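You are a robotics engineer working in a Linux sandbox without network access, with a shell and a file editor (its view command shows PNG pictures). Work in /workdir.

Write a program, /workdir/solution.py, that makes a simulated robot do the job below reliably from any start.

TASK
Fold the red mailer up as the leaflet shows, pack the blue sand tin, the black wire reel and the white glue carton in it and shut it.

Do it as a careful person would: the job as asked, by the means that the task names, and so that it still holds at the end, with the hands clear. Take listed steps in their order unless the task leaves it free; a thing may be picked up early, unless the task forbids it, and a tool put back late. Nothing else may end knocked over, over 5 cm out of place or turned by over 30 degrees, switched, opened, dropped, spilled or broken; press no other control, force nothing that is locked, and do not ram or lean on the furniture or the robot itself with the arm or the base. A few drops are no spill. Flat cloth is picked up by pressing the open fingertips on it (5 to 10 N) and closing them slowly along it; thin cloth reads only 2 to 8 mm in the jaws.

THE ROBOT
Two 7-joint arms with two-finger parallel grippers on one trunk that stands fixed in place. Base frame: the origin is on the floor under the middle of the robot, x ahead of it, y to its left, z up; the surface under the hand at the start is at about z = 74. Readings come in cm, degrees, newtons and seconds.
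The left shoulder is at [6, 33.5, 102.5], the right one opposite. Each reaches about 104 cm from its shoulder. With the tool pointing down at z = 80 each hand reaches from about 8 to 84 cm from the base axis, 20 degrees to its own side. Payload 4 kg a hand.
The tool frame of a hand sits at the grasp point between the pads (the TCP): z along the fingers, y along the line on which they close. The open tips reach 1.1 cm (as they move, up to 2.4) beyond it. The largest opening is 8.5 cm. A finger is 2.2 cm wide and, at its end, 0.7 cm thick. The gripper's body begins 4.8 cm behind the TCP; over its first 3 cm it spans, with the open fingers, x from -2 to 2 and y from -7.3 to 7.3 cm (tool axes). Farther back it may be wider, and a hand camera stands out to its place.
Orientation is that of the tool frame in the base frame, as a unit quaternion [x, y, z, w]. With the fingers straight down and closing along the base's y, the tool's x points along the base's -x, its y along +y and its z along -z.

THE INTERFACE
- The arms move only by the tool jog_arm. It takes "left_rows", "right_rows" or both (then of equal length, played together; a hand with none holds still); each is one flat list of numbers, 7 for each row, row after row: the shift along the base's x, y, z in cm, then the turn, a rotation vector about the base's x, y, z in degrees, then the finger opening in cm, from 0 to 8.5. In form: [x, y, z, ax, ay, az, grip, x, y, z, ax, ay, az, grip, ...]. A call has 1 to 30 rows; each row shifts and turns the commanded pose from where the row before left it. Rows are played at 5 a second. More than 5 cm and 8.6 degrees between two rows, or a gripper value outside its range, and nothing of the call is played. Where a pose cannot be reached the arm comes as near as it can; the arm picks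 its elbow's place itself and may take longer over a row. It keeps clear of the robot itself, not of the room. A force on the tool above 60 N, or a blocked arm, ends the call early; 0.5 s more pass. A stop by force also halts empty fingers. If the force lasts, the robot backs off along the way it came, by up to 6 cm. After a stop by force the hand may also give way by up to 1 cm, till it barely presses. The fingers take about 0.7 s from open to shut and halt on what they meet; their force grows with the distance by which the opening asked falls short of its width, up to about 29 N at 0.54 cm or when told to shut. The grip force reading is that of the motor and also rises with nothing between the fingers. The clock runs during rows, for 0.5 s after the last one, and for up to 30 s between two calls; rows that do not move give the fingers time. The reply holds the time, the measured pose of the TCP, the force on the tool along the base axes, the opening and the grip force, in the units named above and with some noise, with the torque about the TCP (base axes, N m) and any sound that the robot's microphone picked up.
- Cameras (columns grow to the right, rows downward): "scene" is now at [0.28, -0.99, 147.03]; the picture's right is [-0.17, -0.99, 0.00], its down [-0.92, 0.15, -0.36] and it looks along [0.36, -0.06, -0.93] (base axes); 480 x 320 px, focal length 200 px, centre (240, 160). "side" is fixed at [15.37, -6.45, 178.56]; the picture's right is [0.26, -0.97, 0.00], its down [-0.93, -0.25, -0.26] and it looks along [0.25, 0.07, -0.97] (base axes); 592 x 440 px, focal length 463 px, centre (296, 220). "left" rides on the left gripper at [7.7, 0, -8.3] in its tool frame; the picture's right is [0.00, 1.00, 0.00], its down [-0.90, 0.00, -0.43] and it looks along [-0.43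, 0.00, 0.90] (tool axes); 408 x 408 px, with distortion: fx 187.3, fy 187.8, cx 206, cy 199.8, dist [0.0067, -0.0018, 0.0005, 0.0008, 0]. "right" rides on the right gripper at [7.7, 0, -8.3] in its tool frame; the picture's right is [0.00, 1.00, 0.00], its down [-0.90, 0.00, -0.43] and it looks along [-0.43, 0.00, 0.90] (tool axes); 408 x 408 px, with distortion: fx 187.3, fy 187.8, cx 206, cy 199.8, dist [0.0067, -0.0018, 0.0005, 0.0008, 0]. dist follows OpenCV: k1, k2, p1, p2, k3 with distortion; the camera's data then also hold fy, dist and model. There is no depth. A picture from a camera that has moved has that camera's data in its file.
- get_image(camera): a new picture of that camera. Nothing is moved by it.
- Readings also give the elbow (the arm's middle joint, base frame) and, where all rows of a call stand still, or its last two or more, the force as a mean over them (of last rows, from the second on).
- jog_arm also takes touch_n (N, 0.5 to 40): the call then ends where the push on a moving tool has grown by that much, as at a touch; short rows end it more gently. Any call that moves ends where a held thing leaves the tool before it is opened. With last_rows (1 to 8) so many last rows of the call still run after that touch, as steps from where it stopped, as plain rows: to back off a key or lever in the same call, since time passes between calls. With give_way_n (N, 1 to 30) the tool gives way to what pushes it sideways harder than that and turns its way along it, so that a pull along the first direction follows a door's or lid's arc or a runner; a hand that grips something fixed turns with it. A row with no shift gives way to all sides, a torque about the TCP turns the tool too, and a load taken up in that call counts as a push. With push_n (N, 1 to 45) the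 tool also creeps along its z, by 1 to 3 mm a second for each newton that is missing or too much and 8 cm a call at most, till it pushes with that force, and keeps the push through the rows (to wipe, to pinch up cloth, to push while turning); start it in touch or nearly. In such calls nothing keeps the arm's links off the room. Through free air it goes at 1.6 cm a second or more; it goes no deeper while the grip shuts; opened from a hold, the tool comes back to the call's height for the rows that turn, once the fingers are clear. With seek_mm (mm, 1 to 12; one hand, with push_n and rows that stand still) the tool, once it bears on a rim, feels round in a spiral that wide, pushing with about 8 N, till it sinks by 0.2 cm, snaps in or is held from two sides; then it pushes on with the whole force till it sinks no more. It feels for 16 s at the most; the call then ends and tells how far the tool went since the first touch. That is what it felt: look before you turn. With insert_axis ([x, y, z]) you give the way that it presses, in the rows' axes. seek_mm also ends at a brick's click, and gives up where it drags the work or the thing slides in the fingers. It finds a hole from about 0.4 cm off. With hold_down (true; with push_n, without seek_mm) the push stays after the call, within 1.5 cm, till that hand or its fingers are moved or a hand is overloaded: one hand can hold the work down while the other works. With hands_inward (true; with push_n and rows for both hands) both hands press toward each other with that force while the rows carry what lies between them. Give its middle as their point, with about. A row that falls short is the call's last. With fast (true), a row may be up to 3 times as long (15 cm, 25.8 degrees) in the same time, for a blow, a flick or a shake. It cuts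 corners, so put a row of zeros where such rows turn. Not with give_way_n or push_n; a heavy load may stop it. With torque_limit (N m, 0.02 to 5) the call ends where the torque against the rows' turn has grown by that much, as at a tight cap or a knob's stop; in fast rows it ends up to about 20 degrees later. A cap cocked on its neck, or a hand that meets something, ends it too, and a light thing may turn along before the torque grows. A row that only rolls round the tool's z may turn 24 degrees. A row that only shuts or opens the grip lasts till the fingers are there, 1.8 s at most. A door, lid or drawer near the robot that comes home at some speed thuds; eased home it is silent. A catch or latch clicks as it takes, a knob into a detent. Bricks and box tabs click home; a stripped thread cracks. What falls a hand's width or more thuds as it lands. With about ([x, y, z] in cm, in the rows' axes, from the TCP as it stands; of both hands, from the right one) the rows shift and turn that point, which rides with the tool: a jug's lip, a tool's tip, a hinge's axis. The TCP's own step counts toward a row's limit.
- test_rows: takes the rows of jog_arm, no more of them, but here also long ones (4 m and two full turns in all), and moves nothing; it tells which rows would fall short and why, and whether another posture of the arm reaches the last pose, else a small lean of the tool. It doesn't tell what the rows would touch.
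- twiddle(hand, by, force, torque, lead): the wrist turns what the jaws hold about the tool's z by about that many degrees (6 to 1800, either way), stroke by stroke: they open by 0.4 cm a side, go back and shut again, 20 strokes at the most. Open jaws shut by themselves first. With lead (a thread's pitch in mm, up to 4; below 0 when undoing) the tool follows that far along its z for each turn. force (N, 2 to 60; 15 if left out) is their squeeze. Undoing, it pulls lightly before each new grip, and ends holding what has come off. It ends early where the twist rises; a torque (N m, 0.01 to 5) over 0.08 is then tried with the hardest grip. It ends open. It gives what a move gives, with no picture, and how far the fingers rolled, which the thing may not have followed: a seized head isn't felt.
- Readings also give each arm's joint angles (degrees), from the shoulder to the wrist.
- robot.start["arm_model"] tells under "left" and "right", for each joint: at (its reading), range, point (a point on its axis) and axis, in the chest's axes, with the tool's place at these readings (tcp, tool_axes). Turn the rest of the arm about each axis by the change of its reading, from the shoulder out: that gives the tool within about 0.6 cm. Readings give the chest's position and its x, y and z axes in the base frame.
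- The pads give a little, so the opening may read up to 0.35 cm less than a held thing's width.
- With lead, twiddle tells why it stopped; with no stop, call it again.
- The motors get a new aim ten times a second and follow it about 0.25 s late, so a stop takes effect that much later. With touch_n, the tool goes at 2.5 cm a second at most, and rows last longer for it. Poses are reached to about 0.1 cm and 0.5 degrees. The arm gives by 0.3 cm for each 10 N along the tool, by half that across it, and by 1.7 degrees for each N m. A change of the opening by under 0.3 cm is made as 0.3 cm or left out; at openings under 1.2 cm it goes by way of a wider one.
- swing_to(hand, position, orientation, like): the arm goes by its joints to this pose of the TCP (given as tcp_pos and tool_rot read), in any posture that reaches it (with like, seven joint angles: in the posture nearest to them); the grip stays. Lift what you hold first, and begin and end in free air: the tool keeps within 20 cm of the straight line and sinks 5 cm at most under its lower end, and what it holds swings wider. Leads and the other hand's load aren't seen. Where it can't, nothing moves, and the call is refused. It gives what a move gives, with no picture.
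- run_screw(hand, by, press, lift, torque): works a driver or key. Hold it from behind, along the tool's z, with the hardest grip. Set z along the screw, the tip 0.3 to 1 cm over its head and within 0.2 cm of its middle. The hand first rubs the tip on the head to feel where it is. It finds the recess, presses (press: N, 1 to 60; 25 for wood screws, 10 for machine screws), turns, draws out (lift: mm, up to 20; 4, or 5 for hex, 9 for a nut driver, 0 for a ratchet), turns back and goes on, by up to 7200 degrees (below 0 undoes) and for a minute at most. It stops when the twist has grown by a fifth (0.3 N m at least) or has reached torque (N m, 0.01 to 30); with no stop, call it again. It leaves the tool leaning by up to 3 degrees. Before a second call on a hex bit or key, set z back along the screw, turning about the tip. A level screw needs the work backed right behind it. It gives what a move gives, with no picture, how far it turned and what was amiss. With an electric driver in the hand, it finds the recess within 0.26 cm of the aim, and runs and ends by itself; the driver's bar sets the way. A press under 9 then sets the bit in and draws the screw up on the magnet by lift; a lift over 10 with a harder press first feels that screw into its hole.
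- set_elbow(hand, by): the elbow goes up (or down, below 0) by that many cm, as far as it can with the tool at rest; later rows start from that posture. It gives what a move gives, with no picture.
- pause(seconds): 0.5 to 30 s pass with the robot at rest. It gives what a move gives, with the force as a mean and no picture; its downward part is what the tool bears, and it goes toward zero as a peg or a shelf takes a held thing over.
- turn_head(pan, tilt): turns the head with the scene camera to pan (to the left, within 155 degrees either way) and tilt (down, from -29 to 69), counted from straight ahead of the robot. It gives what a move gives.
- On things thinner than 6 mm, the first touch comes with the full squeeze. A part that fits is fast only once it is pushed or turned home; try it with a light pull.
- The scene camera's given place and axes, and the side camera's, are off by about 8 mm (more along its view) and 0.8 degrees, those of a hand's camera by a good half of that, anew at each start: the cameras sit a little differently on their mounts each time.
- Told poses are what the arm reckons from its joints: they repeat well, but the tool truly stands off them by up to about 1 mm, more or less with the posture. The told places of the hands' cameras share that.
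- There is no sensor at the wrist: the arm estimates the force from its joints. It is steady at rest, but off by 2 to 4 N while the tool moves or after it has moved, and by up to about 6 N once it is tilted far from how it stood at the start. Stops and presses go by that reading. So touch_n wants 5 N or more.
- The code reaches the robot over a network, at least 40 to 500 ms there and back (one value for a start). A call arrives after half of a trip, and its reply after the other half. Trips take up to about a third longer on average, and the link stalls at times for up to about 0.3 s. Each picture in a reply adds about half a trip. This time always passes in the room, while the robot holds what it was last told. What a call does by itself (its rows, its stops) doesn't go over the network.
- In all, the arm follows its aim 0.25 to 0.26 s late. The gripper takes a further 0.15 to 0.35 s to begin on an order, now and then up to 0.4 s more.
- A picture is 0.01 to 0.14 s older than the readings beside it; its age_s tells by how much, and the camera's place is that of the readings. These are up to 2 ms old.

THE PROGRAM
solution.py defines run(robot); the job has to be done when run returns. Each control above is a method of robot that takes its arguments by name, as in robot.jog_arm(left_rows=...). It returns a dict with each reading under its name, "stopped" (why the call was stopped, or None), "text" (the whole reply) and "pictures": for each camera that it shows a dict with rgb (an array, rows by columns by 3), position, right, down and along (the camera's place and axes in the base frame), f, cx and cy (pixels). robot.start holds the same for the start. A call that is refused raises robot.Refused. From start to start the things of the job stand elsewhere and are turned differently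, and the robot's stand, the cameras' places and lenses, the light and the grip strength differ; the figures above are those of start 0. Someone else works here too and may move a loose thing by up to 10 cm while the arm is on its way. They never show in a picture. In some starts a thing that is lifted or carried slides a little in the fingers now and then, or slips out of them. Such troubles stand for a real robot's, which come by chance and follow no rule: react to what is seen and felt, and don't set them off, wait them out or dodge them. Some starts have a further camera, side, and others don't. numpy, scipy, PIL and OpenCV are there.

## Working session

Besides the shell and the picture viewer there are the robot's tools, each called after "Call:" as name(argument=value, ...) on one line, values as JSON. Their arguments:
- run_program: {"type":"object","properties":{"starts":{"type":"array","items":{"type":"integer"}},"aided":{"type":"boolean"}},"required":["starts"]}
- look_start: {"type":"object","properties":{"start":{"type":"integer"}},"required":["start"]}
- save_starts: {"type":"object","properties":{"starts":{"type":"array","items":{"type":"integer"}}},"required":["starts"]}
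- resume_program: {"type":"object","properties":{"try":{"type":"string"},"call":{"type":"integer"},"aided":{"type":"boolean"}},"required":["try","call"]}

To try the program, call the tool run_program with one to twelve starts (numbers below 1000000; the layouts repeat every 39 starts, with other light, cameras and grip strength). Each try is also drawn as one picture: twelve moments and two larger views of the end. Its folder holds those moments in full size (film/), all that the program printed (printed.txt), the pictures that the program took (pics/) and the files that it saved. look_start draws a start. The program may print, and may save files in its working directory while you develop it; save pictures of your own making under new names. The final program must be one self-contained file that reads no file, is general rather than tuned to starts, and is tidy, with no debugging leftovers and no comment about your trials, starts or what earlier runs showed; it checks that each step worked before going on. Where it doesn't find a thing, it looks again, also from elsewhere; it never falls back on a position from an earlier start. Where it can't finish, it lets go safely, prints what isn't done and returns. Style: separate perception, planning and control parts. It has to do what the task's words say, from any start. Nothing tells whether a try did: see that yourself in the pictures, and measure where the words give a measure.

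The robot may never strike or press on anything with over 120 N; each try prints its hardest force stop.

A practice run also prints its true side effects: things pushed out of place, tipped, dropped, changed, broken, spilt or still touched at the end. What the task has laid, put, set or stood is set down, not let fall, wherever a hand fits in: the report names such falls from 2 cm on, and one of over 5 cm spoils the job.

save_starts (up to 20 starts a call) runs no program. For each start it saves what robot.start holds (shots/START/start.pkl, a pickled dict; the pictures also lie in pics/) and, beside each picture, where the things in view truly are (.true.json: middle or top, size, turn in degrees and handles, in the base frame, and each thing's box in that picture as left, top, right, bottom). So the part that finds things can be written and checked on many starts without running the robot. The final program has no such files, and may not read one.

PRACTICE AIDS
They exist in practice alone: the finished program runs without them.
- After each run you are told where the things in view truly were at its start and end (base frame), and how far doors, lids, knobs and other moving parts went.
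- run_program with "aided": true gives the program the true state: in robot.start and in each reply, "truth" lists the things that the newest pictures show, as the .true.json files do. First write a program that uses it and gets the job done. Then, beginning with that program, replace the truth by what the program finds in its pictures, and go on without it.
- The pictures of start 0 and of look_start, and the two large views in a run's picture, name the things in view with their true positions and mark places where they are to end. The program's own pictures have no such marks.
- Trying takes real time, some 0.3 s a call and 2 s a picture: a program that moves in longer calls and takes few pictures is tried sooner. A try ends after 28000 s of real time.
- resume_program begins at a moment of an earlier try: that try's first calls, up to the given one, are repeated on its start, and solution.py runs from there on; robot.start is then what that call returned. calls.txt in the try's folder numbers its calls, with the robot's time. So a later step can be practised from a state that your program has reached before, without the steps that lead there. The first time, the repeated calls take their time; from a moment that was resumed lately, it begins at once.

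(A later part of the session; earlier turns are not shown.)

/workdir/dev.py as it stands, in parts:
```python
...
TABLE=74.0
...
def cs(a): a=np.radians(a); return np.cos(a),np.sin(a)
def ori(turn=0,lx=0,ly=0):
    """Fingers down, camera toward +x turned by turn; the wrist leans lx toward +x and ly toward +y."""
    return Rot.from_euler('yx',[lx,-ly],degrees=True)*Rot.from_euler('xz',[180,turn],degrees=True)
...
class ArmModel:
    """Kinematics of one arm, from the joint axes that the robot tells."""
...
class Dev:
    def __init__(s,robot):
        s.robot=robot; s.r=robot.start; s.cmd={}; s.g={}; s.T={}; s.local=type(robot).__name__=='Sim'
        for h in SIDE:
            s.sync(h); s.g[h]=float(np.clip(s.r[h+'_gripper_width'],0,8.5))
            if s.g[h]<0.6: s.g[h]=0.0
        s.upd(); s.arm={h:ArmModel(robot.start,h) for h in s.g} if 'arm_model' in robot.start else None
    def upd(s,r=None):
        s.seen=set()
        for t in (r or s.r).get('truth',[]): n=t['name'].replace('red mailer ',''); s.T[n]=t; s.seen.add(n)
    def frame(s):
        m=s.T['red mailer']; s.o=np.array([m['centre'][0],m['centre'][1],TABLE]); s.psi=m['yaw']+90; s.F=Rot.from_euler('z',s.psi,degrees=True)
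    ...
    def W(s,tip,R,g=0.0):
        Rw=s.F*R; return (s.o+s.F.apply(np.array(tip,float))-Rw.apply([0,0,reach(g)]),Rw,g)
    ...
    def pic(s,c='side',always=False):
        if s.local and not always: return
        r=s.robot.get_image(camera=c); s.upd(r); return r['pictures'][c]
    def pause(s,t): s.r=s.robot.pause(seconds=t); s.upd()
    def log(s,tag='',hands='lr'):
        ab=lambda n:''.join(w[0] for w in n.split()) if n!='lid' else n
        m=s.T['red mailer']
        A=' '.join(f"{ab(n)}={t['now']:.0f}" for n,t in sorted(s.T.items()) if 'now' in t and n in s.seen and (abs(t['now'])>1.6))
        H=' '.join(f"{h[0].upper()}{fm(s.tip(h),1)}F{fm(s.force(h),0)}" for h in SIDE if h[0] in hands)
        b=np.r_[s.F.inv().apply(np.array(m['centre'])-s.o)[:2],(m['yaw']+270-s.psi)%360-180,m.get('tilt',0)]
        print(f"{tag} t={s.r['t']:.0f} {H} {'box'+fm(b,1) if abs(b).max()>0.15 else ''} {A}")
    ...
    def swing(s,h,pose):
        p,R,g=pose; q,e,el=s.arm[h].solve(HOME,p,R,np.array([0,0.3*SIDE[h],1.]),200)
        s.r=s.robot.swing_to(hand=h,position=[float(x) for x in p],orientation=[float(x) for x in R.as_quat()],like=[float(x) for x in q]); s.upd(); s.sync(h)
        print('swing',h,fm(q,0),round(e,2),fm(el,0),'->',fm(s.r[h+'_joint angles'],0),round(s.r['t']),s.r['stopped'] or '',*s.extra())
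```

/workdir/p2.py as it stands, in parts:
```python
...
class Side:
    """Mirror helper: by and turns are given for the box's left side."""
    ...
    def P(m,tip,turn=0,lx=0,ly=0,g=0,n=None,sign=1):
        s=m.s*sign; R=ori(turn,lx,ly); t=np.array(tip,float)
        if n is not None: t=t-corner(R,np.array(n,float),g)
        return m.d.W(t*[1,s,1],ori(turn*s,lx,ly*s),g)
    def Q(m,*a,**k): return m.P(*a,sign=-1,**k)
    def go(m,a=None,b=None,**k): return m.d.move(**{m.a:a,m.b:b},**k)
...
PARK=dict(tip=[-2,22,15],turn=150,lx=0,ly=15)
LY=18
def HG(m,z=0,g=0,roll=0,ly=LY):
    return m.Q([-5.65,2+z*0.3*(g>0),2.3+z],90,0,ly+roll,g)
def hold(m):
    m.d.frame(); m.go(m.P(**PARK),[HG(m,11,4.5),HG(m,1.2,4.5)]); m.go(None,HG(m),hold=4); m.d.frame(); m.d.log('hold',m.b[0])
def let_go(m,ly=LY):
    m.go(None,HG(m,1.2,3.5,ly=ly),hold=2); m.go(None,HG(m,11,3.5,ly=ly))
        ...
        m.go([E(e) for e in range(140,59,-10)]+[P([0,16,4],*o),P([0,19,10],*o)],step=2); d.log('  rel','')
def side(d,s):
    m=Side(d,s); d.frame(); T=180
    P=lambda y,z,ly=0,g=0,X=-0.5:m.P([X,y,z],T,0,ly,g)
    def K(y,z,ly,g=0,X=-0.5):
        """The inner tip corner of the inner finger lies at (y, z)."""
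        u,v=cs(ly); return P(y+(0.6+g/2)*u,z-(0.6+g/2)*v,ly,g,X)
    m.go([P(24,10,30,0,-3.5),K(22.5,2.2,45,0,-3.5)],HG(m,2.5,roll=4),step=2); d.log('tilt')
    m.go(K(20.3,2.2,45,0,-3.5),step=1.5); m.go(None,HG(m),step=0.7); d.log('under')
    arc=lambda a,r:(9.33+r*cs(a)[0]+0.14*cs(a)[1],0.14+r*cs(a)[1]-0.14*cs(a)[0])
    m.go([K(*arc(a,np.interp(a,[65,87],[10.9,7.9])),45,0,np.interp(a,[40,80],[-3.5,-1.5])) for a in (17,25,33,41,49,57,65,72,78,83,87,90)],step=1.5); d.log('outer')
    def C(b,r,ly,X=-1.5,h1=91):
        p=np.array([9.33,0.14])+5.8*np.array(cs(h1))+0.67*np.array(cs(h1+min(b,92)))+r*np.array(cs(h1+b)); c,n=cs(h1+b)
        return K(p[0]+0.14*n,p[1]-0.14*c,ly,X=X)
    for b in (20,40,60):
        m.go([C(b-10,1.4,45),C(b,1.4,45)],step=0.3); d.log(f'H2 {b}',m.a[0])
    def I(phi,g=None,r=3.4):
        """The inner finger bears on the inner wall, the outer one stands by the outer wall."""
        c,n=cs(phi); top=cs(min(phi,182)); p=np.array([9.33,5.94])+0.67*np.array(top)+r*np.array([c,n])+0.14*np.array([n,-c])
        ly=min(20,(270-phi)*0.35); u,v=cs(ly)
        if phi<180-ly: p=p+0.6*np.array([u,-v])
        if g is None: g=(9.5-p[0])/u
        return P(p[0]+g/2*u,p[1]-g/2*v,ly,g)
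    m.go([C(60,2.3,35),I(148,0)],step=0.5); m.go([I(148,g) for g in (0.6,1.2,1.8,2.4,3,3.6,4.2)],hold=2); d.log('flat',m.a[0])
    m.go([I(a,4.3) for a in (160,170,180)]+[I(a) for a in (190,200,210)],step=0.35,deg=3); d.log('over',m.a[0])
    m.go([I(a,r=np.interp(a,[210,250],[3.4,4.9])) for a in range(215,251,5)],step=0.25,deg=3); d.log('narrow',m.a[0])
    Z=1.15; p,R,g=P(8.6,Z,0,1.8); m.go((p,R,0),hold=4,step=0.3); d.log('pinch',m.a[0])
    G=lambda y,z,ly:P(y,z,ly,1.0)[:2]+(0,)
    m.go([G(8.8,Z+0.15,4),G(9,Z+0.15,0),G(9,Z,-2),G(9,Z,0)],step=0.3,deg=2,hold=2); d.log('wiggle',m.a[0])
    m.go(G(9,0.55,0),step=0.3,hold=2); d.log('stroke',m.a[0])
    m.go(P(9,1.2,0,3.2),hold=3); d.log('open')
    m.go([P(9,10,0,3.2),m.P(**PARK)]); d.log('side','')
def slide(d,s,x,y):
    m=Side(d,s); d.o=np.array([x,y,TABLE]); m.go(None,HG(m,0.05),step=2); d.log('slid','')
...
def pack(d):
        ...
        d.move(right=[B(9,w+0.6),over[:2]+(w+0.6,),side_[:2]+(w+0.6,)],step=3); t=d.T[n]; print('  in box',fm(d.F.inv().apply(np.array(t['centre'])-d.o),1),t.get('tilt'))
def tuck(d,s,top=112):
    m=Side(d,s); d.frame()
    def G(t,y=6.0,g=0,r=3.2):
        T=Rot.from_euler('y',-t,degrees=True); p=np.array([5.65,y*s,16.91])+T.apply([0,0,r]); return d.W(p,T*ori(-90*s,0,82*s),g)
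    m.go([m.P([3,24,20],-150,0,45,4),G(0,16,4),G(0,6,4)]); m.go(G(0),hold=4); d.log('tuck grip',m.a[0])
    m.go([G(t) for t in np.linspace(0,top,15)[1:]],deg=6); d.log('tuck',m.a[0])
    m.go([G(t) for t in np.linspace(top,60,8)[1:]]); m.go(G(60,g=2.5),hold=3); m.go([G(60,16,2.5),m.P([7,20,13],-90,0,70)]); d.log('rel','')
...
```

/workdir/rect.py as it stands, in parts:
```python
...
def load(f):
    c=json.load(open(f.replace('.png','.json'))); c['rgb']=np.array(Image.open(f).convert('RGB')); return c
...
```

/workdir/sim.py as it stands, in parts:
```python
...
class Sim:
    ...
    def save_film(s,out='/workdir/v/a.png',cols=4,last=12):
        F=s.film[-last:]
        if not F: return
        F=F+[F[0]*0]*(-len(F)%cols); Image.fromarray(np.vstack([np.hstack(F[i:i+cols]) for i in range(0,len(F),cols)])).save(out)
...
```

View /workdir/start0/pics/000_side.png

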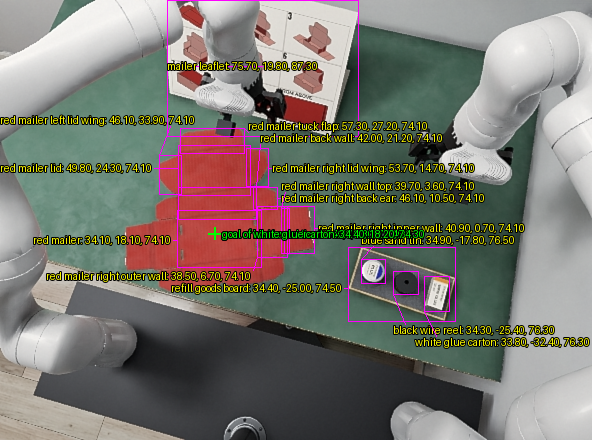

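```bash
cd /workdir; ls runs; ls runs/020_start38; ls runs/020_start38/pics runs/020_start38/film; sed -n 85,140p runs/020_start38/calls.txt | cut -c1-150; cat runs/020_start38/printed.txt | cut -c1-220 | tail -70
```

```text
003_start0
004_start0
005_start38
006_start38
007_start38
008_start38
009_start38
010_start38
011_start38
012_start3
012_start30
012_start38
013_start30
013_start38
014_start30
014_start38
015_start30
015_start38
016_start14
016_start38
016_start4
017_start14
017_start38
017_start4
018_start14
018_start38
019_start38
020_start38
calls.txt
film
film.png
pics
printed.txt
solution.py
runs/020_start38/film:
00_0s.png
01_23s.png
02_46s.png
03_61s.png
04_81s.png
05_103s.png
06_125s.png
07_152s.png
08_184s.png
09_220s.png
10_259s.png
11_299s.png

runs/020_start38/pics:
000_left.json
000_left.png
000_right.json
000_right.png
000_scene.json
000_scene.png
000_side.json
000_side.png
85 250.3 s jog_arm
86 252.2 s jog_arm
87 253.4 s jog_arm
88 254.5 s jog_arm
89 257.3 s jog_arm
90 258.9 s jog_arm
91 261.6 s jog_arm
92 262.8 s set_elbow
93 264.0 s jog_arm
94 264.9 s jog_arm
95 266.3 s jog_arm
96 271.4 s jog_arm
97 272.7 s jog_arm
98 274.1 s jog_arm
99 275.4 s jog_arm
100 277.4 s jog_arm
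101 279.7 s jog_arm
102 284.0 s jog_arm
103 286.1 s jog_arm
104 287.8 s jog_arm
105 289.5 s jog_arm
106 291.9 s jog_arm
107 293.9 s jog_arm
108 295.1 s jog_arm
109 296.4 s jog_arm
110 298.5 s jog_arm
swing left (-11,22,-41,91,15,72,-39) 0.0 (21,36,142) -> (-10,22,-40,91,14,72,-38) 10 
swing right (19,43,-18,50,12,88,-26) 0.0 (33,-24,133) -> (20,43,-15,50,10,88,-26) 16 
touch t=21 L(-13.6,-2.6,0.0)F(1,0,1) R(0.9,-2.1,0.5)F(-4,-5,28)  
in 1.2 (-0.8,-0.3) t=23 L(-12.4,-2.5,0.0)F(-14,3,5) R(0.9,-2.1,0.5)F(1,-3,26)  
lift t=25 L(-9.5,-2.5,4.2)F(-1,-2,-1) R(1.2,-2.1,0.5)F(4,-2,24) box(0.3,0.0,0.0,0.0) fw=6
rel t=27   fw=6
touch t=29 L(-13.7,-2.5,0.0)F(0,1,2) R(1.1,-2.1,0.5)F(-2,-3,28)  fw=6
in 1.6 (-1.0,-0.3) t=31 L(-12.1,-2.5,0.0)F(-17,0,8) R(1.2,-2.1,0.5)F(6,-1,24) box(0.3,0.1,0.0,0.0) fw=5
lift t=34 L(-9.9,-2.5,4.2)F(-7,-1,1) R(1.2,-2.1,0.5)F(6,-1,24) box(0.3,0.1,0.0,0.0) fw=53
rel t=35  box(0.3,0.1,0.0,0.0) fw=22
press t=46 L(-2.2,5.0,1.7)F(-11,3,26) R(1.0,-2.2,0.5)F(1,-3,26)  fw=162 lfe=-79 rfe=-79
front t=51   fw=95 lfe=-44 rfe=-44
grip t=56 L(-5.6,3.0,2.2)F(1,-1,2) R(2.1,-3.9,11.9)F(-1,0,2)  fw=90 lfe=-44 rfe=-44
carried t=58 L(-5.6,3.1,2.4)F(2,0,1) R(5.5,-7.0,11.9)F(-1,0,2)  fw=89 lfe=-44 rfe=-44
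hold t=59 L(-5.5,3.0,2.4)F(2,0,0) R(9.9,-4.4,0.4)F(-4,-2,13) box(0.1,0.0,0.0,1.0) fw=89 lfe=-44 rfe=-44
up t=65 L(2.3,3.1,12.7)F(-3,5,1) R(10.0,-4.3,0.4)F(-2,-2,13) box(3.8,0.1,-1.0,67.0) bw=67 fw=40 lfe=-44 rfe=-44
elbow right (39,-28,128) (9,53,-8,78,-38,47,13) 68 right hand out of reach, approached as far as the arm can: row 1
down t=71 L(-5.6,3.0,2.3)F(2,-1,3) R(8.1,-24.0,13.9)F(1,1,1)  bw=29 fw=90 lfe=-44 rfe=-44
free t=74 L(-5.6,5.1,13.2)F(0,2,1) R(8.1,-24.0,13.9)F(1,1,1)  bw=29 fw=84 lfe=-44 rfe=-44
elbow left (29,46,135) (-27,39,-2,93,-39,62,136) 81 left hand out of reach, approached as far as the arm can: row 1
ready t=84 L(17.5,17.1,2.0)F(-2,0,1) R(-1.6,-6.4,0.8)F(-6,-5,28)  bw=29 fw=82 rfe=-44
115 t=91 L(2.7,10.4,13.0)F(1,1,3) R(-1.6,-6.3,0.8)F(-5,-5,26) box(-0.1,0.2,1.0,0.0) bw=101 fw=82 llw=14 lid=8 rfe=-44 rlw=-8
rel t=93 L(14.1,11.6,8.7)F(-4,2,1) R(-1.6,-6.3,0.8)F(-5,-4,26) box(-0.1,0.2,1.0,0.0) bw=56 fw=82 llw=3 rfe=-44
slid t=103 L(3.1,4.1,3.4)F(3,2,13)  bw=140 lbe=-4 llw=3 rbe=-5 rfe=-44
press t=111 L(2.5,4.0,1.8)F(1,0,22) R(-0.9,-13.7,0.4)F(-5,-4,29) box(0.0,0.0,1.0,0.0) bw=160 lbe=-72 lid=-12 rbe=-72 rfe=-44
back t=121  box(0.0,-0.3,1.0,0.0) rbe=-35 rfe=-44
grip t=126 L(-5.7,-2.9,2.3)F(0,2,2) R(-1.9,-32.0,23.9)F(0,-1,0)  bw=91 fw=90 lfe=-44 rbe=-35 rfe=-44
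carried t=138 L(-5.6,-3.0,2.4)F(-1,3,0) R(0.8,33.3,23.9)F(0,1,0) box(0.1,-0.2,0.0,1.0) bw=89 fw=90 lfe=-44 rbe=-35 rfe=-44
turned t=140   bw=88 fw=85 rbe=-35 rfe=-44
hold t=144 L(-5.7,-2.1,2.4)F(2,0,1)  bw=87 fw=90 lfe=-44 rbe=-35 rfe=-44
ear t=158 R(2.7,6.3,1.4)F(-1,2,-1)  bw=86 fw=90 lbe=146 lfe=-44 rfe=-44
  rel t=161   bw=86 fw=90 lfe=-44 rfe=-44
ear t=174 R(-2.7,6.4,1.4)F(3,3,3) box(-0.2,-0.2,1.0,0.0) bw=85 fw=90 lbe=85 lfe=145 rfe=-44
  rel t=178   bw=84 fw=90 lbe=85 lfe=84 rfe=-44
hold t=184 R(-5.6,2.0,2.1)F(1,-1,1)  bw=84 fw=90 lbe=85 lfe=84 rfe=-44
ear t=198 L(2.9,-6.3,1.6)F(0,-1,4) box(0.0,0.1,1.0,0.0) bw=83 fw=90 lbe=85 lfe=84 rbe=144 rfe=-44
  rel t=202   bw=83 fw=90 lbe=85 lfe=84 rfe=-44
ear t=214 L(-2.6,-6.4,1.6)F(4,-1,2) box(-0.2,0.1,0.0,0.0) bw=83 fw=90 lbe=85 lfe=84 rbe=84 rfe=143
  rel t=218   bw=83 fw=90 lbe=85 lfe=84 rfe=83
tilt t=223 L(-3.4,-22.9,1.9)F(3,-2,2) R(-5.6,2.0,4.6)F(0,-1,1) box(0.0,-0.2,0.0,10.0) bw=83 fw=80 lbe=85 lfe=84 low=3 rfe=83
under t=225 L(-3.4,-20.7,1.8)F(3,-2,2) R(-5.7,2.1,2.1)F(0,2,2)  bw=83 fw=90 lbe=85 lfe=84 rfe=83 riw=6 row=12 rwt=6
outer t=229 L(-1.3,-9.9,7.7)F(2,-2,2) R(-5.7,2.0,2.1)F(0,2,0) box(0.0,0.1,1.0,0.0) bw=83 fw=90 lbe=85 lfe=84 rbe=89 rfe=89 riw=4 row=87 rwt=4
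H2 20 t=231 L(-1.4,-9.2,7.6)F(4,-4,3)  bw=83 fw=90 lbe=85 lfe=84 rbe=90 rfe=90 riw=5 row=90 rwt=8
H2 40 t=232 L(-1.4,-8.6,7.5)F(3,-6,5) box(0.0,0.2,0.0,0.0) bw=83 fw=90 lbe=85 lfe=84 rbe=91 rfe=90 riw=10 row=90 rwt=18
H2 60 t=233 L(-1.4,-8.0,7.1)F(7,-6,10) box(0.0,0.2,0.0,0.0) bw=83 fw=90 lbe=85 lfe=84 rbe=91 rfe=90 riw=8 row=90 rwt=41
flat t=238 L(-0.3,-8.5,7.4)F(2,0,4) box(0.0,0.1,1.0,0.0) bw=83 fw=90 lbe=85 lfe=84 rbe=90 rfe=90 riw=10 row=90 rwt=47
over t=242 L(-0.4,-7.5,3.8)F(3,1,7)  bw=84 fw=90 lbe=85 lfe=84 rbe=90 rfe=90 riw=27 row=90 rwt=90
narrow t=244 L(-0.4,-8.1,2.3)F(2,2,2)  bw=86 fw=90 lbe=85 lfe=84 rbe=89 rfe=90 riw=56 row=89 rwt=96
down t=245 L(-0.4,-8.5,2.2)F(0,5,5)  bw=86 fw=90 lbe=85 lfe=84 rbe=89 rfe=89 riw=64 row=89 rwt=97
pinch t=247 L(-0.4,-8.7,2.2)F(0,5,5) box(0.1,-0.3,0.0,0.0) bw=86 fw=90 lbe=85 lfe=84 rbe=89 rfe=89 riw=67 row=89 rwt=95
open t=250 L(-0.5,-8.6,2.4)F(1,-1,-1) R(-5.7,2.0,2.1)F(1,0,1)  bw=86 fw=90 lbe=85 lfe=84 rbe=90 rfe=90 riw=100 row=90 rwt=79
side t=252   bw=86 fw=90 lbe=85 lfe=84 rfe=90 riw=100 row=90 rwt=79
hold t=259 L(-5.6,-2.1,2.4)F(2,0,2)  bw=86 fw=90 lbe=85 lfe=84 rbe=90 rfe=90 riw=100 row=90 rwt=80
  >> heard: click, click
elbow right (36,-32,132) (4,45,-3,98,-50,46,33) 263 right hand out of reach, approached as far as the arm can: row 1
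tilt t=264 L(-5.5,-2.0,4.9)F(2,1,0) R(-3.6,23.0,1.9)F(0,-1,8) box(0.1,0.2,0.0,4.0) bw=88 fw=88 lfe=84 rbe=90 rfe=90 riw=99 row=90 rwt=80
under t=266 L(-5.5,-2.0,2.4)F(1,1,2) R(-3.6,20.9,1.9)F(-1,4,4)  bw=88 fw=90 lfe=84 liw=6 low=12 lwt=6 rbe=90 rfe=90 riw=99 row=90 rwt=81
outer t=271 L(-5.5,-2.0,2.4)F(2,0,2) R(-1.5,10.0,7.5)F(-1,2,0)  fw=90 lbe=89 lfe=89 liw=3 low=87 lwt=4 rfe=90 riw=99 row=90 rwt=81
H2 20 t=273 R(-1.5,9.3,7.4)F(-1,3,2)  fw=90 lbe=90 lfe=90 liw=5 low=90 lwt=8 rfe=90 riw=99 row=90 rwt=81
H2 40 t=274 R(-1.6,8.7,7.3)F(0,3,6)  fw=90 lbe=90 lfe=90 liw=10 low=90 lwt=22 rfe=90 riw=99 row=90 rwt=81
H2 60 t=275 R(-1.5,8.2,7.0)F(1,5,8)  fw=90 lbe=90 lfe=90 liw=8 low=90 lwt=43 rfe=90 riw=99 row=90 rwt=81
flat t=280 R(-0.5,8.5,7.2)F(0,0,2) box(0.2,0.0,0.0,0.0) fw=90 lbe=90 lfe=90 liw=9 low=90 lwt=50 rfe=90 riw=99 row=90 rwt=81
over t=284 R(-0.5,7.5,3.7)F(-1,0,6) box(0.2,0.0,0.0,0.0) fw=90 lbe=90 lfe=90 liw=15 low=90 lwt=100 rfe=90 riw=99 row=90 rwt=81
narrow t=286 R(-0.5,8.2,2.2)F(0,1,5)  fw=90 lbe=90 lfe=90 liw=54 low=90 lwt=99 rfe=90 riw=99 row=90 rwt=81
down t=288 R(-0.5,8.6,2.1)F(1,-1,7) box(0.2,0.1,0.0,0.0) fw=90 lbe=89 lfe=90 liw=64 low=89 lwt=97 rfe=90 riw=99 row=90 rwt=81
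pinch t=290 R(-0.5,8.7,2.2)F(0,-3,2) box(0.1,0.2,1.0,0.0) fw=90 lbe=89 lfe=90 liw=65 low=89 lwt=96 rfe=90 riw=99 row=90 rwt=81
open t=292 L(-5.5,-1.9,2.4)F(1,3,3) R(-0.6,8.6,2.1)F(0,-2,0) box(0.1,0.1,1.0,0.0) fw=90 lbe=89 lfe=89 liw=70 low=89 lwt=90 rfe=90 riw=99 row=90 rwt=81
side t=294   bw=88 fw=90 lbe=85 lfe=87 liw=37 rbe=90 rfe=90 riw=99 row=90 rwt=81
```

```bash
cd /workdir; python3 - <<'E'
s=open('dev.py').read()
s=s.replace("s.upd(); s.arm={h:ArmModel(robot.start,h) for h in s.g} if 'arm_model' in robot.start else None",
"""s.upd(); st=robot.start
        if 'arm_model' not in st:
            import pickle; st=pickle.load(open(f'/workdir/shots/{START%39}/start.pkl','rb')); print('no arm model')
        s.arm={h:ArmModel(st,h) for h in s.g}""")
open('dev.py','w').write(s)
s=open('p2.py').read()
s=s.replace("def side(d,s):","def side(d,s,skip=False):")
a=s.index("    m.go([P(24,10,30,0,-3.5)"); b=s.index("    def I(phi")
blk=s[a:b]
s=s[:a]+"    if not skip:\n"+''.join('    '+l+'\n' for l in blk.rstrip('\n').split('\n'))+s[b:]
s=s.replace("    m.go([C(60,2.3,35),I(148,0)],step=0.5);","    if not skip: m.go([C(60,2.3,35),I(148,0)],step=0.5);")
open('p2.py','w').write(s)
E
cat > t3.py <<'E'
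START=38
def run(robot):
    d=Dev(robot); d.pic('side'); d.frame(); print([k for k in robot.start if k not in ('text',)]); d.g['left']=0; d.g['right']=4.2; d.log('start')
    m=Side(d,1); side(d,1,True); d.pause(3); d.log('later'); d.pic('side'); d.pic('scene'); d.pic('right')
E
cat dev.py p2.py t3.py > solution.py; sed -n '/^def side/,/^def slide/p' p2.py | head -20
```

```text
def side(d,s,skip=False):
    m=Side(d,s); d.frame(); T=180
    P=lambda y,z,ly=0,g=0,X=-0.5:m.P([X,y,z],T,0,ly,g)
    def K(y,z,ly,g=0,X=-0.5):
        """The inner tip corner of the inner finger lies at (y, z)."""
        u,v=cs(ly); return P(y+(0.6+g/2)*u,z-(0.6+g/2)*v,ly,g,X)
    if not skip:
        m.go([P(24,10,30,0,-3.5),K(22.5,2.2,45,0,-3.5)],HG(m,2.5,roll=4),step=2); d.log('tilt')
        m.go(K(20.3,2.2,45,0,-3.5),step=1.5); m.go(None,HG(m),step=0.7); d.log('under')
        arc=lambda a,r:(9.33+r*cs(a)[0]+0.14*cs(a)[1],0.14+r*cs(a)[1]-0.14*cs(a)[0])
        m.go([K(*arc(a,np.interp(a,[65,87],[10.9,7.9])),45,0,np.interp(a,[40,80],[-3.5,-1.5])) for a in (17,25,33,41,49,57,65,72,78,83,87,90)],step=1.5); d.log('outer')
        def C(b,r,ly,X=-1.5,h1=91):
            p=np.array([9.33,0.14])+5.8*np.array(cs(h1))+0.67*np.array(cs(h1+min(b,92)))+r*np.array(cs(h1+b)); c,n=cs(h1+b)
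            return K(p[0]+0.14*n,p[1]-0.14*c,ly,X=X)
        for b in (20,40,60):
            m.go([C(b-10,1.4,45),C(b,1.4,45)],step=0.3); d.log(f'H2 {b}',m.a[0])
    def I(phi,g=None,r=3.4):
        """The inner finger bears on the inner wall, the outer one stands by the outer wall."""
        c,n=cs(phi); top=cs(min(phi,182)); p=np.array([9.33,5.94])+0.67*np.array(top)+r*np.array([c,n])+0.14*np.array([n,-c])
        ly=min(20,(270-phi)*0.35); u,v=cs(ly)
```

Call:
resume_program(try="020_start38", call=101, aided=true)

```text
start 38: the program ran to its end; ended at 301 s after 12 calls; force stops 0; side effects: kit box front is still touched; picture: runs/021_start38/film.png
truly, at the start (base frame, cm): red mailer middle [54.8, 10.7, 74.1], turned -84.0 degrees; blue sand tin middle [48.9, -29.7, 76.5], turned -40.0 degrees; red mailer inside top [55.2, 10.7, 74.3], turned -84.0 degrees; black wire reel middle [53.8, -23.9, 76.3], turned -40.0 degrees; white glue carton middle [58.4, -18.5, 76.3], turned -40.0 degrees; refill goods board middle [53.5, -24.2, 74.5], turned -40.0 degrees; red mailer left outer wall middle [53.5, 22.8, 74.1], turned to -0.0 degrees (shut 90.0, open 0.0); red mailer left front ear middle [45.3, 21.2, 74.1], turned to -0.0 degrees (shut 90.0, open 0.0); red mailer left wall top middle [53.2, 26.0, 74.1], turned to 0.0 degrees (shut 90.0, open 0.0); red mailer left inner wall middle [52.9, 29.2, 74.1], turned to 0.0 degrees (shut 90.0, open 0.0); red mailer front wall middle [46.4, 9.7, 74.1], turned to 0.0 degrees (shut 90.0, open 0.0); red mailer left back ear middle [62.0, 23.0, 74.1], turned to 0.0 degrees (shut 90.0, open 0.0); red mailer back wall middle [63.4, 11.6, 74.1], turned to -0.0 degrees (shut 90.0, open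 0.0); red mailer left lid wing middle [70.7, 22.7, 74.1], turned to 0.0 degrees (shut 90.0, open 0.0); red mailer right front ear middle [47.7, -1.7, 74.1], turned to -0.0 degrees (shut 90.0, open 0.0); red mailer right outer wall middle [56.1, -1.5, 74.1], turned to -0.0 degrees (shut 90.0, open 0.0)
truly, at the end (base frame, cm): red mailer middle [51.1, 14.9, 74.2], turned 90.0 degrees; blue sand tin middle [48.9, -29.7, 76.5], turned -40.0 degrees; red mailer inside top [50.7, 14.9, 74.3], turned 90.0 degrees; black wire reel middle [53.8, -23.9, 76.3], turned -40.0 degrees; white glue carton middle [58.8, -16.6, 76.3], turned -40.0 degrees; red mailer front wall middle [56.7, 14.9, 77.0], turned to 90.3 degrees (shut 90.0, open 0.0); red mailer right front ear middle [54.2, 23.9, 76.9], turned to 89.5 degrees (shut 90.0, open 0.0); red mailer right inner wall middle [51.0, 23.5, 77.2], turned to 98.6 degrees (shut 90.0, open 0.0); red mailer right wall top middle [51.0, 23.9, 80.0], turned to 80.6 degrees (shut 90.0, open 0.0); red mailer right outer wall middle [51.0, 24.2, 77.1], turned to 89.6 degrees (shut 90.0, open 0.0); red mailer right back ear middle [47.8, 23.9, 77.0], turned to 89.5 degrees (shut 90.0, open 0.0); red mailer back wall middle [45.3, 14.8, 77.1], turned to 88.4 degrees (shut 90.0, open 0.0); red mailer left front ear middle [54.3, 5.9, 76.9], turned to 89.5 degrees (shut 90.0, open 0.0); red mailer left inner wall middle [51.1, 6.2, 77.2], turned to 100.1 degrees (shut 90.0, open 0.0); red mailer left wall top middle [51.1, 5.9, 80.0], turned to 79.1 degrees (shut 90.0, open 0.0); red mailer left outer wall middle [51.1, 5.5, 77.1], turned to 89.6 degrees (shut 90.0, open 0.0)
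truly, parts that move: red mailer left outer wall turns from 90 (shut) to 0 (open) degrees: -0 at the start, -0 to 90.5 on the way, 89.6 at the end; red mailer left front ear turns from 90 (shut) to 0 (open) degrees: -0 at the start, -78.9 to 144.6 on the way, 89.5 at the end; red mailer left wall top turns from 90 (shut) to 0 (open) degrees: 0 at the start, 0 to 99.4 on the way, 79.1 at the end; red mailer left inner wall turns from 90 (shut) to 0 (open) degrees: 0 at the start, 0 to 110 on the way, 100.1 at the end; red mailer front wall turns from 90 (shut) to 0 (open) degrees: 0 at the start, 0 to 161.6 on the way, 90.3 at the end; red mailer left back ear turns from 90 (shut) to 0 (open) degrees: 0 at the start, -71.5 to 146.6 on the way, 89.5 at the end; red mailer back wall turns from 90 (shut) to 0 (open) degrees: -0 at the start, -0 to 160.4 on the way, 88.4 at the end; red mailer left lid wing turns from 90 (shut) to 0 (open) degrees: 0 at the start, 0 to 13.6 on the way, 1.5 at the end
['stopped', 't', 'left_tcp_pos', 'left_tool_rot', 'left_contact_force', 'left_mean force', 'left_moment', 'left_gripper_width', 'left_gripper_force', 'left_joint angles', 'left_elbow', 'right_tcp_pos', 'right_tool_rot', 'right_contact_force', 'right_mean force', 'right_moment', 'right_gripper_width', 'right_gripper_force', 'right_joint angles', 'right_elbow', "right joints allow a turn about the tool's z of", 'chest position', 'chest axes', 'head pan, tilt', 'truth', 'pictures', 'arm_model']
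start t=280 L(-5.7,-2.0,2.4)F(2,0,4) R(-0.7,8.5,7.3)F(0,0,2)  fw=90 lbe=90 lfe=90 liw=9 low=90 lwt=50 rfe=90 riw=99 row=90 rwt=81
over t=284 R(-0.6,7.6,3.7)F(-1,1,5)  fw=90 lbe=90 lfe=90 liw=16 low=90 lwt=99 rfe=90 riw=99 row=90 rwt=81
narrow t=288 R(-0.6,8.2,1.4)F(-1,1,6)  fw=90 lbe=90 lfe=90 liw=59 low=90 lwt=99 rfe=90 riw=99 row=90 rwt=81
pinch t=290 R(-0.6,8.9,1.5)F(3,5,12)  fw=90 lbe=90 lfe=90 liw=110 low=90 lwt=70 rfe=90 riw=99 row=90 rwt=81
wiggle t=292 R(-0.6,9.0,1.5)F(1,2,8)  fw=90 lbe=90 lfe=90 liw=106 low=90 lwt=74 rfe=90 riw=99 row=90 rwt=81
stroke t=293 R(-0.6,9.0,1.5)F(4,4,18)  fw=90 lbe=90 lfe=90 liw=106 low=90 lwt=74 rfe=90 riw=99 row=90 rwt=81
open t=295 L(-5.7,-2.0,2.4)F(1,1,2) R(-0.5,9.0,1.1)F(1,0,-1)  fw=90 lbe=90 lfe=90 liw=101 low=90 lwt=78 rfe=90 riw=99 row=90 rwt=81
side t=298   bw=88 fw=90 lfe=90 liw=101 low=90 lwt=78 rbe=90 rfe=90 riw=99 row=90 rwt=81
later t=301 L(-5.7,-2.0,2.4)F(0,1,4) R(-2.0,21.9,14.8)F(0,1,0)  bw=88 fw=90 lfe=90 liw=100 low=90 lwt=79 rbe=90 rfe=90 riw=99 row=90 rwt=81
```

```bash
cd /workdir
python3 - <<'E'
s=open('p2.py').read()
s=s.replace("""    m.go([G(8.8,Z+0.15,4),G(9,Z+0.15,0),G(9,Z,-2),G(9,Z,0)],step=0.3,deg=2,hold=2); d.log('wiggle',m.a[0])
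    m.go(G(9,0.55,0),step=0.3,hold=2); d.log('stroke',m.a[0])
    m.go(P(9,1.2,0,3.2),hold=3); d.log('open')
    m.go([P(9,10,0,3.2),m.P(**PARK)]); d.log('side','')
""","""    m.go([G(8.8,Z+0.15,4),G(9,Z+0.15,0),G(9,Z,0)],step=0.3,deg=2,hold=2); d.log('wiggle',m.a[0])
    m.go(P(9,1.4,0,3.2),hold=3); d.log('open')
    m.go(P(9,8,0,3.2)); seat(d,s)
def seat(d,s):
    m=Side(d,s); d.frame(); P=lambda z,y=8.55:m.P([0,y,z],180,0,0)
    m.go([P(9),P(6.5)],step=1); m.go(P(5.1),step=0.3,hold=2); d.log('seat',m.a[0])
    m.go([P(10),m.P(**PARK)]); d.log('side','')
""")
s=s.replace("""def HG(m,z=0,g=0,roll=0,ly=LY):
    return m.Q([-5.65,2+z*0.3*(g>0),2.3+z],90,0,ly+roll,g)""","""GZ=[2.3]
def HG(m,z=0,g=0,roll=0,ly=LY):
    return m.Q([-5.65,2+z*0.3*(g>0),GZ[0]+z],90,0,ly+roll,g)""")
a=s.index("def tuck(")
s=s[:a]+'''def tuck(d,s,top=112,cam=1):
    m=Side(d,s); d.frame()
    def G(t,y=6.0,g=0,r=3.2):
        T=Rot.from_euler('y',-t,degrees=True); p=np.array([5.65,y*s,16.91])+T.apply([0,0,r]); return d.W(p,T*ori(90*s*cam,0,82*s),g)
    m.go([m.P([3,22,20],120 if cam>0 else -150,0,45,5),G(0,14,5)]); m.go(G(0,6,5),step=2); m.go(G(0),hold=4); d.log('tuck grip',m.a[0])
    m.go([G(t) for t in np.linspace(0,top,15)[1:]],deg=6); d.log('tuck',m.a[0])
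    m.go([G(t) for t in np.linspace(top,60,8)[1:]]); m.go(G(60,g=2.5),hold=3); m.go([G(60,16,2.5),m.P([7,20,13],90*cam,0,70)]); d.log('rel','')
def wing(d,s,top=158):
    m=Side(d,s); d.frame(); LEAN=70
    def V(w,g=None,r=3.6,out=0):
        c,n=cs(w); x=5.65-r*n+0.14*c+0.6*np.clip((100-w)/20,0,1); y=8.21+r*c+0.14*n+out
        if g is None: g=min(4.3,5.85-x)
        return m.P([x+g/2,y+1.1*cs(LEAN)[0],10.3-1.1*cs(LEAN)[1]],90,0,LEAN,g)
    m.go([V(-25,4.3,out=8),V(-25,4.3)],step=3); m.go([V(w,4.3) for w in range(-10,101,10)],step=0.7); d.log('wing',m.a[0])
    m.go([V(w) for w in np.linspace(100,top,9)[1:]],step=0.3); d.pause(4); d.log('over',m.a[0])
    m.go([V(w) for w in np.linspace(top,100,7)[1:]]+[V(80,4.3),V(70,4.3,out=8)],step=0.7); m.go(m.P(**PARK)); d.log('rel','')
def quarter(d,x,y):
    m=Side(d,-1); d.frame(); G=lambda z,g:m.P([-5.65,0,z],-90,g=g)
    m.go([m.P([-8,12,18],-135,g=4.5),G(14,4.5),G(4.5,4.5)]); m.go(G(3.4,0),hold=4); d.log('grip'); K=[]; o0,p0=d.o.copy(),d.psi%360
    for f in np.arange(1,13)/12:
        d.o=o0+f*(np.array([x,y,TABLE])-o0); d.psi=p0+f*(270-p0); d.F=Rot.from_euler('z',d.psi,degrees=True); K.append(G(3.5,0))
    m.go(K,step=2,deg=5); m.go(G(4.5,3.5),hold=3); m.go([G(12,3.5),m.P([-8,0,26],-90,g=6)]); d.log('turned')
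def close(d):
    d.frame(); P=Side(d,1).P; Y=0; go=d.move
    def V(phi,t,a,r,gap=0,up=0,out=0):
        e=np.array([-cs(phi)[0],cs(phi)[1]]); et=np.array([-cs(phi-t)[0],cs(phi-t)[1]]); H=np.array([5.65,5.95])+10.96*e
        p1=H-a*e+0.14*np.array([e[1],-e[0]]); p2=H+r*et+0.14*np.array([et[1],-et[0]]); v=p1-p2; p2=p2-out*v/np.linalg.norm(v); v=p1-p2; c=(p1+p2)/2
        return P([c[0],Y,c[1]+up],90,-np.degrees(np.arctan2(v[1],v[0])),0,np.linalg.norm(v)+gap)
    B=lambda x,z,l=55:P([x,Y,z],90,l,0,n=(-1,0,0))
    go(None,[B(20,14,25),B(12,5),B(5.9,3.5)],step=3)
    go([V(90,90,1.8,3.3,2,8),V(90,90,1.8,3.3,2,4)],step=3); go(V(90,90,1.8,3.3,2,1),step=0.7)
    go(V(90,95,1.8,3.3),step=0.5,hold=2); d.log('V'); last=(90,95,1.8,3.3)
    for K in ((70,98,2.0,3.3),(50,104,2.4,3.2),(33,114,3.0,2.8),(20,108,3.3,2.4)):
        K0=np.array(last,float); last=K
        go([V(*(K0+(np.array(K)-K0)*f)) for f in np.arange(1,7)/6],step=0.8,deg=4); d.log(f'V{K[0]}')
    go([V(20,108,3.3,2.4,out=o) for o in np.arange(1,9)*0.4],hold=2); d.log('open')
    go([V(p,108-(20-p),3.3,2.4-(20-p)*0.07,out=3.2) for p in (16,12,8,5,2,0,-2)],step=0.5); d.pause(3); d.log('press')
    go([V(-2,86,3.3,0.86,out=3.2,up=u) for u in (1,8)],[B(8,3.5),B(20,14,25)],step=2); d.log('shut',''); d.pause(10); d.log('later','')
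'''
open('p2.py','w').write(s)
E
cat > t1.py <<'E'
PRESET=({'front wall':(90,162),'back wall':(89,162),'ear':(89,146),'outer wall':(90,100),'wall top':(90,100),'inner wall':(90,100)},('left','right'))
SIMKW=dict(pose=(51,14,180))
def run(robot):
    d=Dev(robot); d.frame(); m=Side(d,1); d.swing(m.a,m.P(**PARK)); d.swing(m.b,m.Q(**PARK))
    pack(d); GZ[0]=3.6
    m=Side(d,-1); hold(m); tuck(d,-1); wing(d,-1); let_go(m)
    m=Side(d,1); hold(m); m.go(m.P([7,22,13],120,0,50)); wing(d,1); let_go(m); m.go(m.P([0,30,16],180,0,15),m.Q([-8,18,18],180,0,5))
    quarter(d,52,14); close(d)
E
cat dev.py p2.py t1.py > solution.py; python3 sim.py 38 70,8 2>&1 | cut -c1-200
```

```text
swing right (4,36,-24,88,0,53,-54) 0.0 (30,-32,137) -> (4,36,-24,88,0,53,-54) 1 
swing left (-31,35,-28,91,1,60,-23) 0.0 (26,46,137) -> (-31,35,-28,91,1,60,-23) 1 
elbow right (29,-29,138) (12,33,2,90,2,67,24) 4
blue sand tin 4.987649140508983 26.333051883842657
 load [np.float64(3.583598191412782e-11), np.float64(-2.503812207479278e-12), np.float64(-0.9809999985965369)]
set t=19 R(2.4,-3.7,1.9)F(0,0,0)  bw=89 fw=90 lbe=89 lfe=89 liw=90 low=90 lwt=90 rbe=89 rfe=89 riw=90 row=90 rwt=90
  in box (2.3,-3.7,1.8) 0
black wire reel 4.7825505745094485 26.057781013775084
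 load [np.float64(-2.717861005696598e-11), np.float64(1.726950180080955e-12), np.float64(-0.5885999990275693)]
set t=37 R(2.4,2.7,1.6)F(0,0,0)  bw=89 fw=90 lbe=89 lfe=89 liw=90 low=90 lwt=90 rbe=89 rfe=89 riw=90 row=90 rwt=90
  in box (2.3,2.7,1.6) 0
white glue carton 6.570806087181547 25.42353254183733
 load [np.float64(6.18761759885178e-09), np.float64(-5.261527713518177e-09), np.float64(-0.3923999990269785)]
set t=55 R(-2.8,0.0,1.6)F(0,0,0)  bw=89 fw=90 lbe=89 lfe=89 liw=90 low=90 lwt=90 rbe=89 rfe=89 riw=90 row=90 rwt=90
  in box (-2.6,0.0,1.6) 0
hold t=63 R(-5.6,2.0,3.7)F(0,0,1)  bw=89 fw=90 lbe=89 lfe=90 liw=90 low=90 lwt=90 rbe=89 rfe=90 riw=90 row=90 rwt=90
tuck grip t=69 L(5.7,-6.0,20.4)F(-7,1,0)  bw=90 fw=90 lbe=89 lfe=90 liw=90 low=90 lwt=90 rbe=89 rfe=90 riw=90 row=90 rwt=90
tuck t=75 L(2.6,-6.0,15.7)F(-1,-2,1)  bw=89 fw=90 lbe=90 lfe=90 liw=90 low=90 lwt=90 rbe=90 rfe=90 riw=90 row=90 rwt=90 tf=111
rel t=81   bw=89 fw=90 lbe=90 lfe=90 liw=90 low=90 lwt=90 rbe=90 rfe=90 riw=90 row=90 rwt=90 tf=57
wing t=86 L(4.3,-8.4,9.3)F(1,-5,0) box(-0.2,0.3,1.0,1.0) bw=92 fw=92 lbe=90 lfe=90 liw=90 low=90 lwt=90 lid=4 rbe=90 rfe=90 riw=90 rlw=90 row=90 rwt=90 tf=56
over t=94 L(5.0,-5.5,9.3)F(0,-2,0) box(-0.1,0.3,1.0,0.0) bw=90 fw=90 lbe=90 lfe=90 liw=90 low=90 lwt=90 rbe=90 rfe=90 riw=90 rlw=153 row=90 rwt=90 tf=55
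rel t=102   bw=90 fw=90 lbe=90 lfe=90 liw=90 low=90 lwt=90 rbe=90 rfe=90 riw=90 rlw=88 row=90 rwt=90 tf=55
hold t=109 L(-5.7,-2.0,3.7)F(0,0,1)  bw=90 fw=90 lbe=90 lfe=90 liw=90 low=90 lwt=90 rbe=90 rfe=90 riw=90 rlw=87 row=90 rwt=90 tf=54
elbow right (35,-35,133) (-3,43,2,121,-75,62,-1) 112
wing t=117 R(4.3,8.4,9.3)F(1,4,0) box(-0.1,-0.3,0.0,1.0) bw=92 fw=91 lbe=90 lfe=90 liw=90 llw=91 low=90 lwt=90 lid=3 rbe=90 rfe=90 riw=90 rlw=87 row=90 rwt=90 tf=54
over t=125 R(5.0,5.5,9.3)F(0,2,0) box(0.0,-0.3,-1.0,0.0) bw=90 fw=90 lbe=90 lfe=90 liw=90 llw=153 low=90 lwt=90 rbe=90 rfe=90 riw=90 rlw=86 row=90 rwt=90 tf=53
rel t=133   bw=90 fw=90 lbe=90 lfe=90 liw=90 llw=88 low=90 lwt=90 rbe=90 rfe=90 riw=90 rlw=86 row=90 rwt=90 tf=53
grip t=143 L(-5.7,0.0,3.5)F(0,0,1) R(0.0,30.4,16.0)F(0,0,0)  bw=89 fw=90 lbe=90 lfe=90 liw=90 llw=87 low=90 lwt=90 rbe=89 rfe=90 riw=90 rlw=86 row=90 rwt=90 tf=53
turned t=152 L(-8.0,0.0,26.0)F(0,0,0) R(30.4,-1.1,16.0)F(0,0,0)  bw=90 fw=89 lbe=90 lfe=90 liw=90 llw=86 low=90 lwt=90 rbe=90 rfe=90 riw=90 rlw=85 row=90 rwt=90 tf=52
V t=160 L(4.4,0.0,16.7)F(3,0,9) R(6.2,0.0,3.0)F(0,0,0)  bw=91 fw=89 lbe=90 lfe=90 liw=90 llw=86 low=90 lwt=90 lid=-9 rbe=90 rfe=90 riw=90 rlw=85 row=90 rwt=90 tf=54
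  >> touch: left link~tuck flap
V70 t=162 L(1.0,0.0,15.2)F(2,0,8) R(6.2,0.0,3.0)F(0,0,0) box(-0.2,0.0,0.0,0.0) bw=92 fw=89 lbe=90 lfe=90 liw=90 llw=86 low=90 lwt=90 lid=13 rbe=90 rfe=90 riw=90 rlw=85 row=90 rwt=90 tf=16
  >> touch: left link~tuck flap
V50 t=164 L(-1.5,0.0,12.8)F(0,0,9) R(6.2,0.0,3.0)F(0,0,0) box(-0.2,0.0,0.0,0.0) bw=92 fw=89 lbe=90 lfe=90 liw=90 llw=86 low=90 lwt=90 lid=33 rbe=90 rfe=90 riw=90 rlw=85 row=90 rwt=90 tf=6
  >> touch: left link~tuck flap
V33 t=166 L(-2.6,0.0,10.4)F(-2,0,8) R(6.2,0.0,3.0)F(0,0,0)  bw=92 fw=89 lbe=90 lfe=90 liw=90 llw=88 low=90 lwt=90 lid=50 rbe=90 rfe=90 riw=90 rlw=88 row=90 rwt=90 tf=-15
  >> touch: left link~tuck flap
V20 t=168 L(-3.3,0.0,8.5)F(-3,0,7) R(6.2,0.0,3.0)F(0,0,0)  bw=92 fw=89 lbe=90 lfe=90 liw=90 llw=88 low=90 lwt=90 lid=64 rbe=90 rfe=90 riw=90 rlw=88 row=90 rwt=90 tf=-34
  >> touch: left link~tuck flap, left knuckle~tuck flap
open t=170 L(-4.7,0.0,7.6)F(0,0,3) R(6.2,0.0,3.0)F(0,0,0)  bw=92 fw=89 lbe=90 lfe=90 liw=90 llw=88 low=90 lwt=90 lid=66 rbe=90 rfe=90 riw=90 rlw=88 row=90 rwt=90 tf=20
  >> touch: left knuckle~tuck flap
press t=176 L(-5.4,0.0,5.1)F(-2,0,5) R(6.2,0.0,3.0)F(0,0,0) box(0.2,0.0,0.0,0.0) bw=92 fw=89 lbe=90 lfe=90 liw=90 llw=88 low=90 lwt=90 lid=87 rbe=89 rfe=90 riw=90 rlw=88 row=90 rwt=90 tf=-20
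  >> touch: left knuckle~tuck flap
shut t=178   bw=92 fw=89 lbe=90 lfe=90 liw=90 llw=88 low=90 lwt=90 lid=49 rbe=89 rfe=90 riw=90 rlw=88 row=90 rwt=90 tf=21
later t=184   bw=92 fw=90 lbe=90 lfe=90 liw=90 llw=88 low=90 lwt=90 lid=49 rbe=89 rfe=90 riw=90 rlw=88 row=90 rwt=90 tf=22
real 15 sim 184 fmax 22
```

```bash
cd /workdir; python3 sim.py 38 154,1,90,5,28 >/dev/null 2>&1; sed -i 's/def save_film(s,out=.\/workdir\/v\/a.png.,cols=4,last=12):/def save_film(s,out="\/workdir\/v\/a.png",cols=4,last=12):/; s/F=s.film\[-last:\]/F=s.film[:last]/' sim.py;  python3 sim.py 38 156,1,90,5,28 >/dev/null 2>&1
```

```text
(no output)
```

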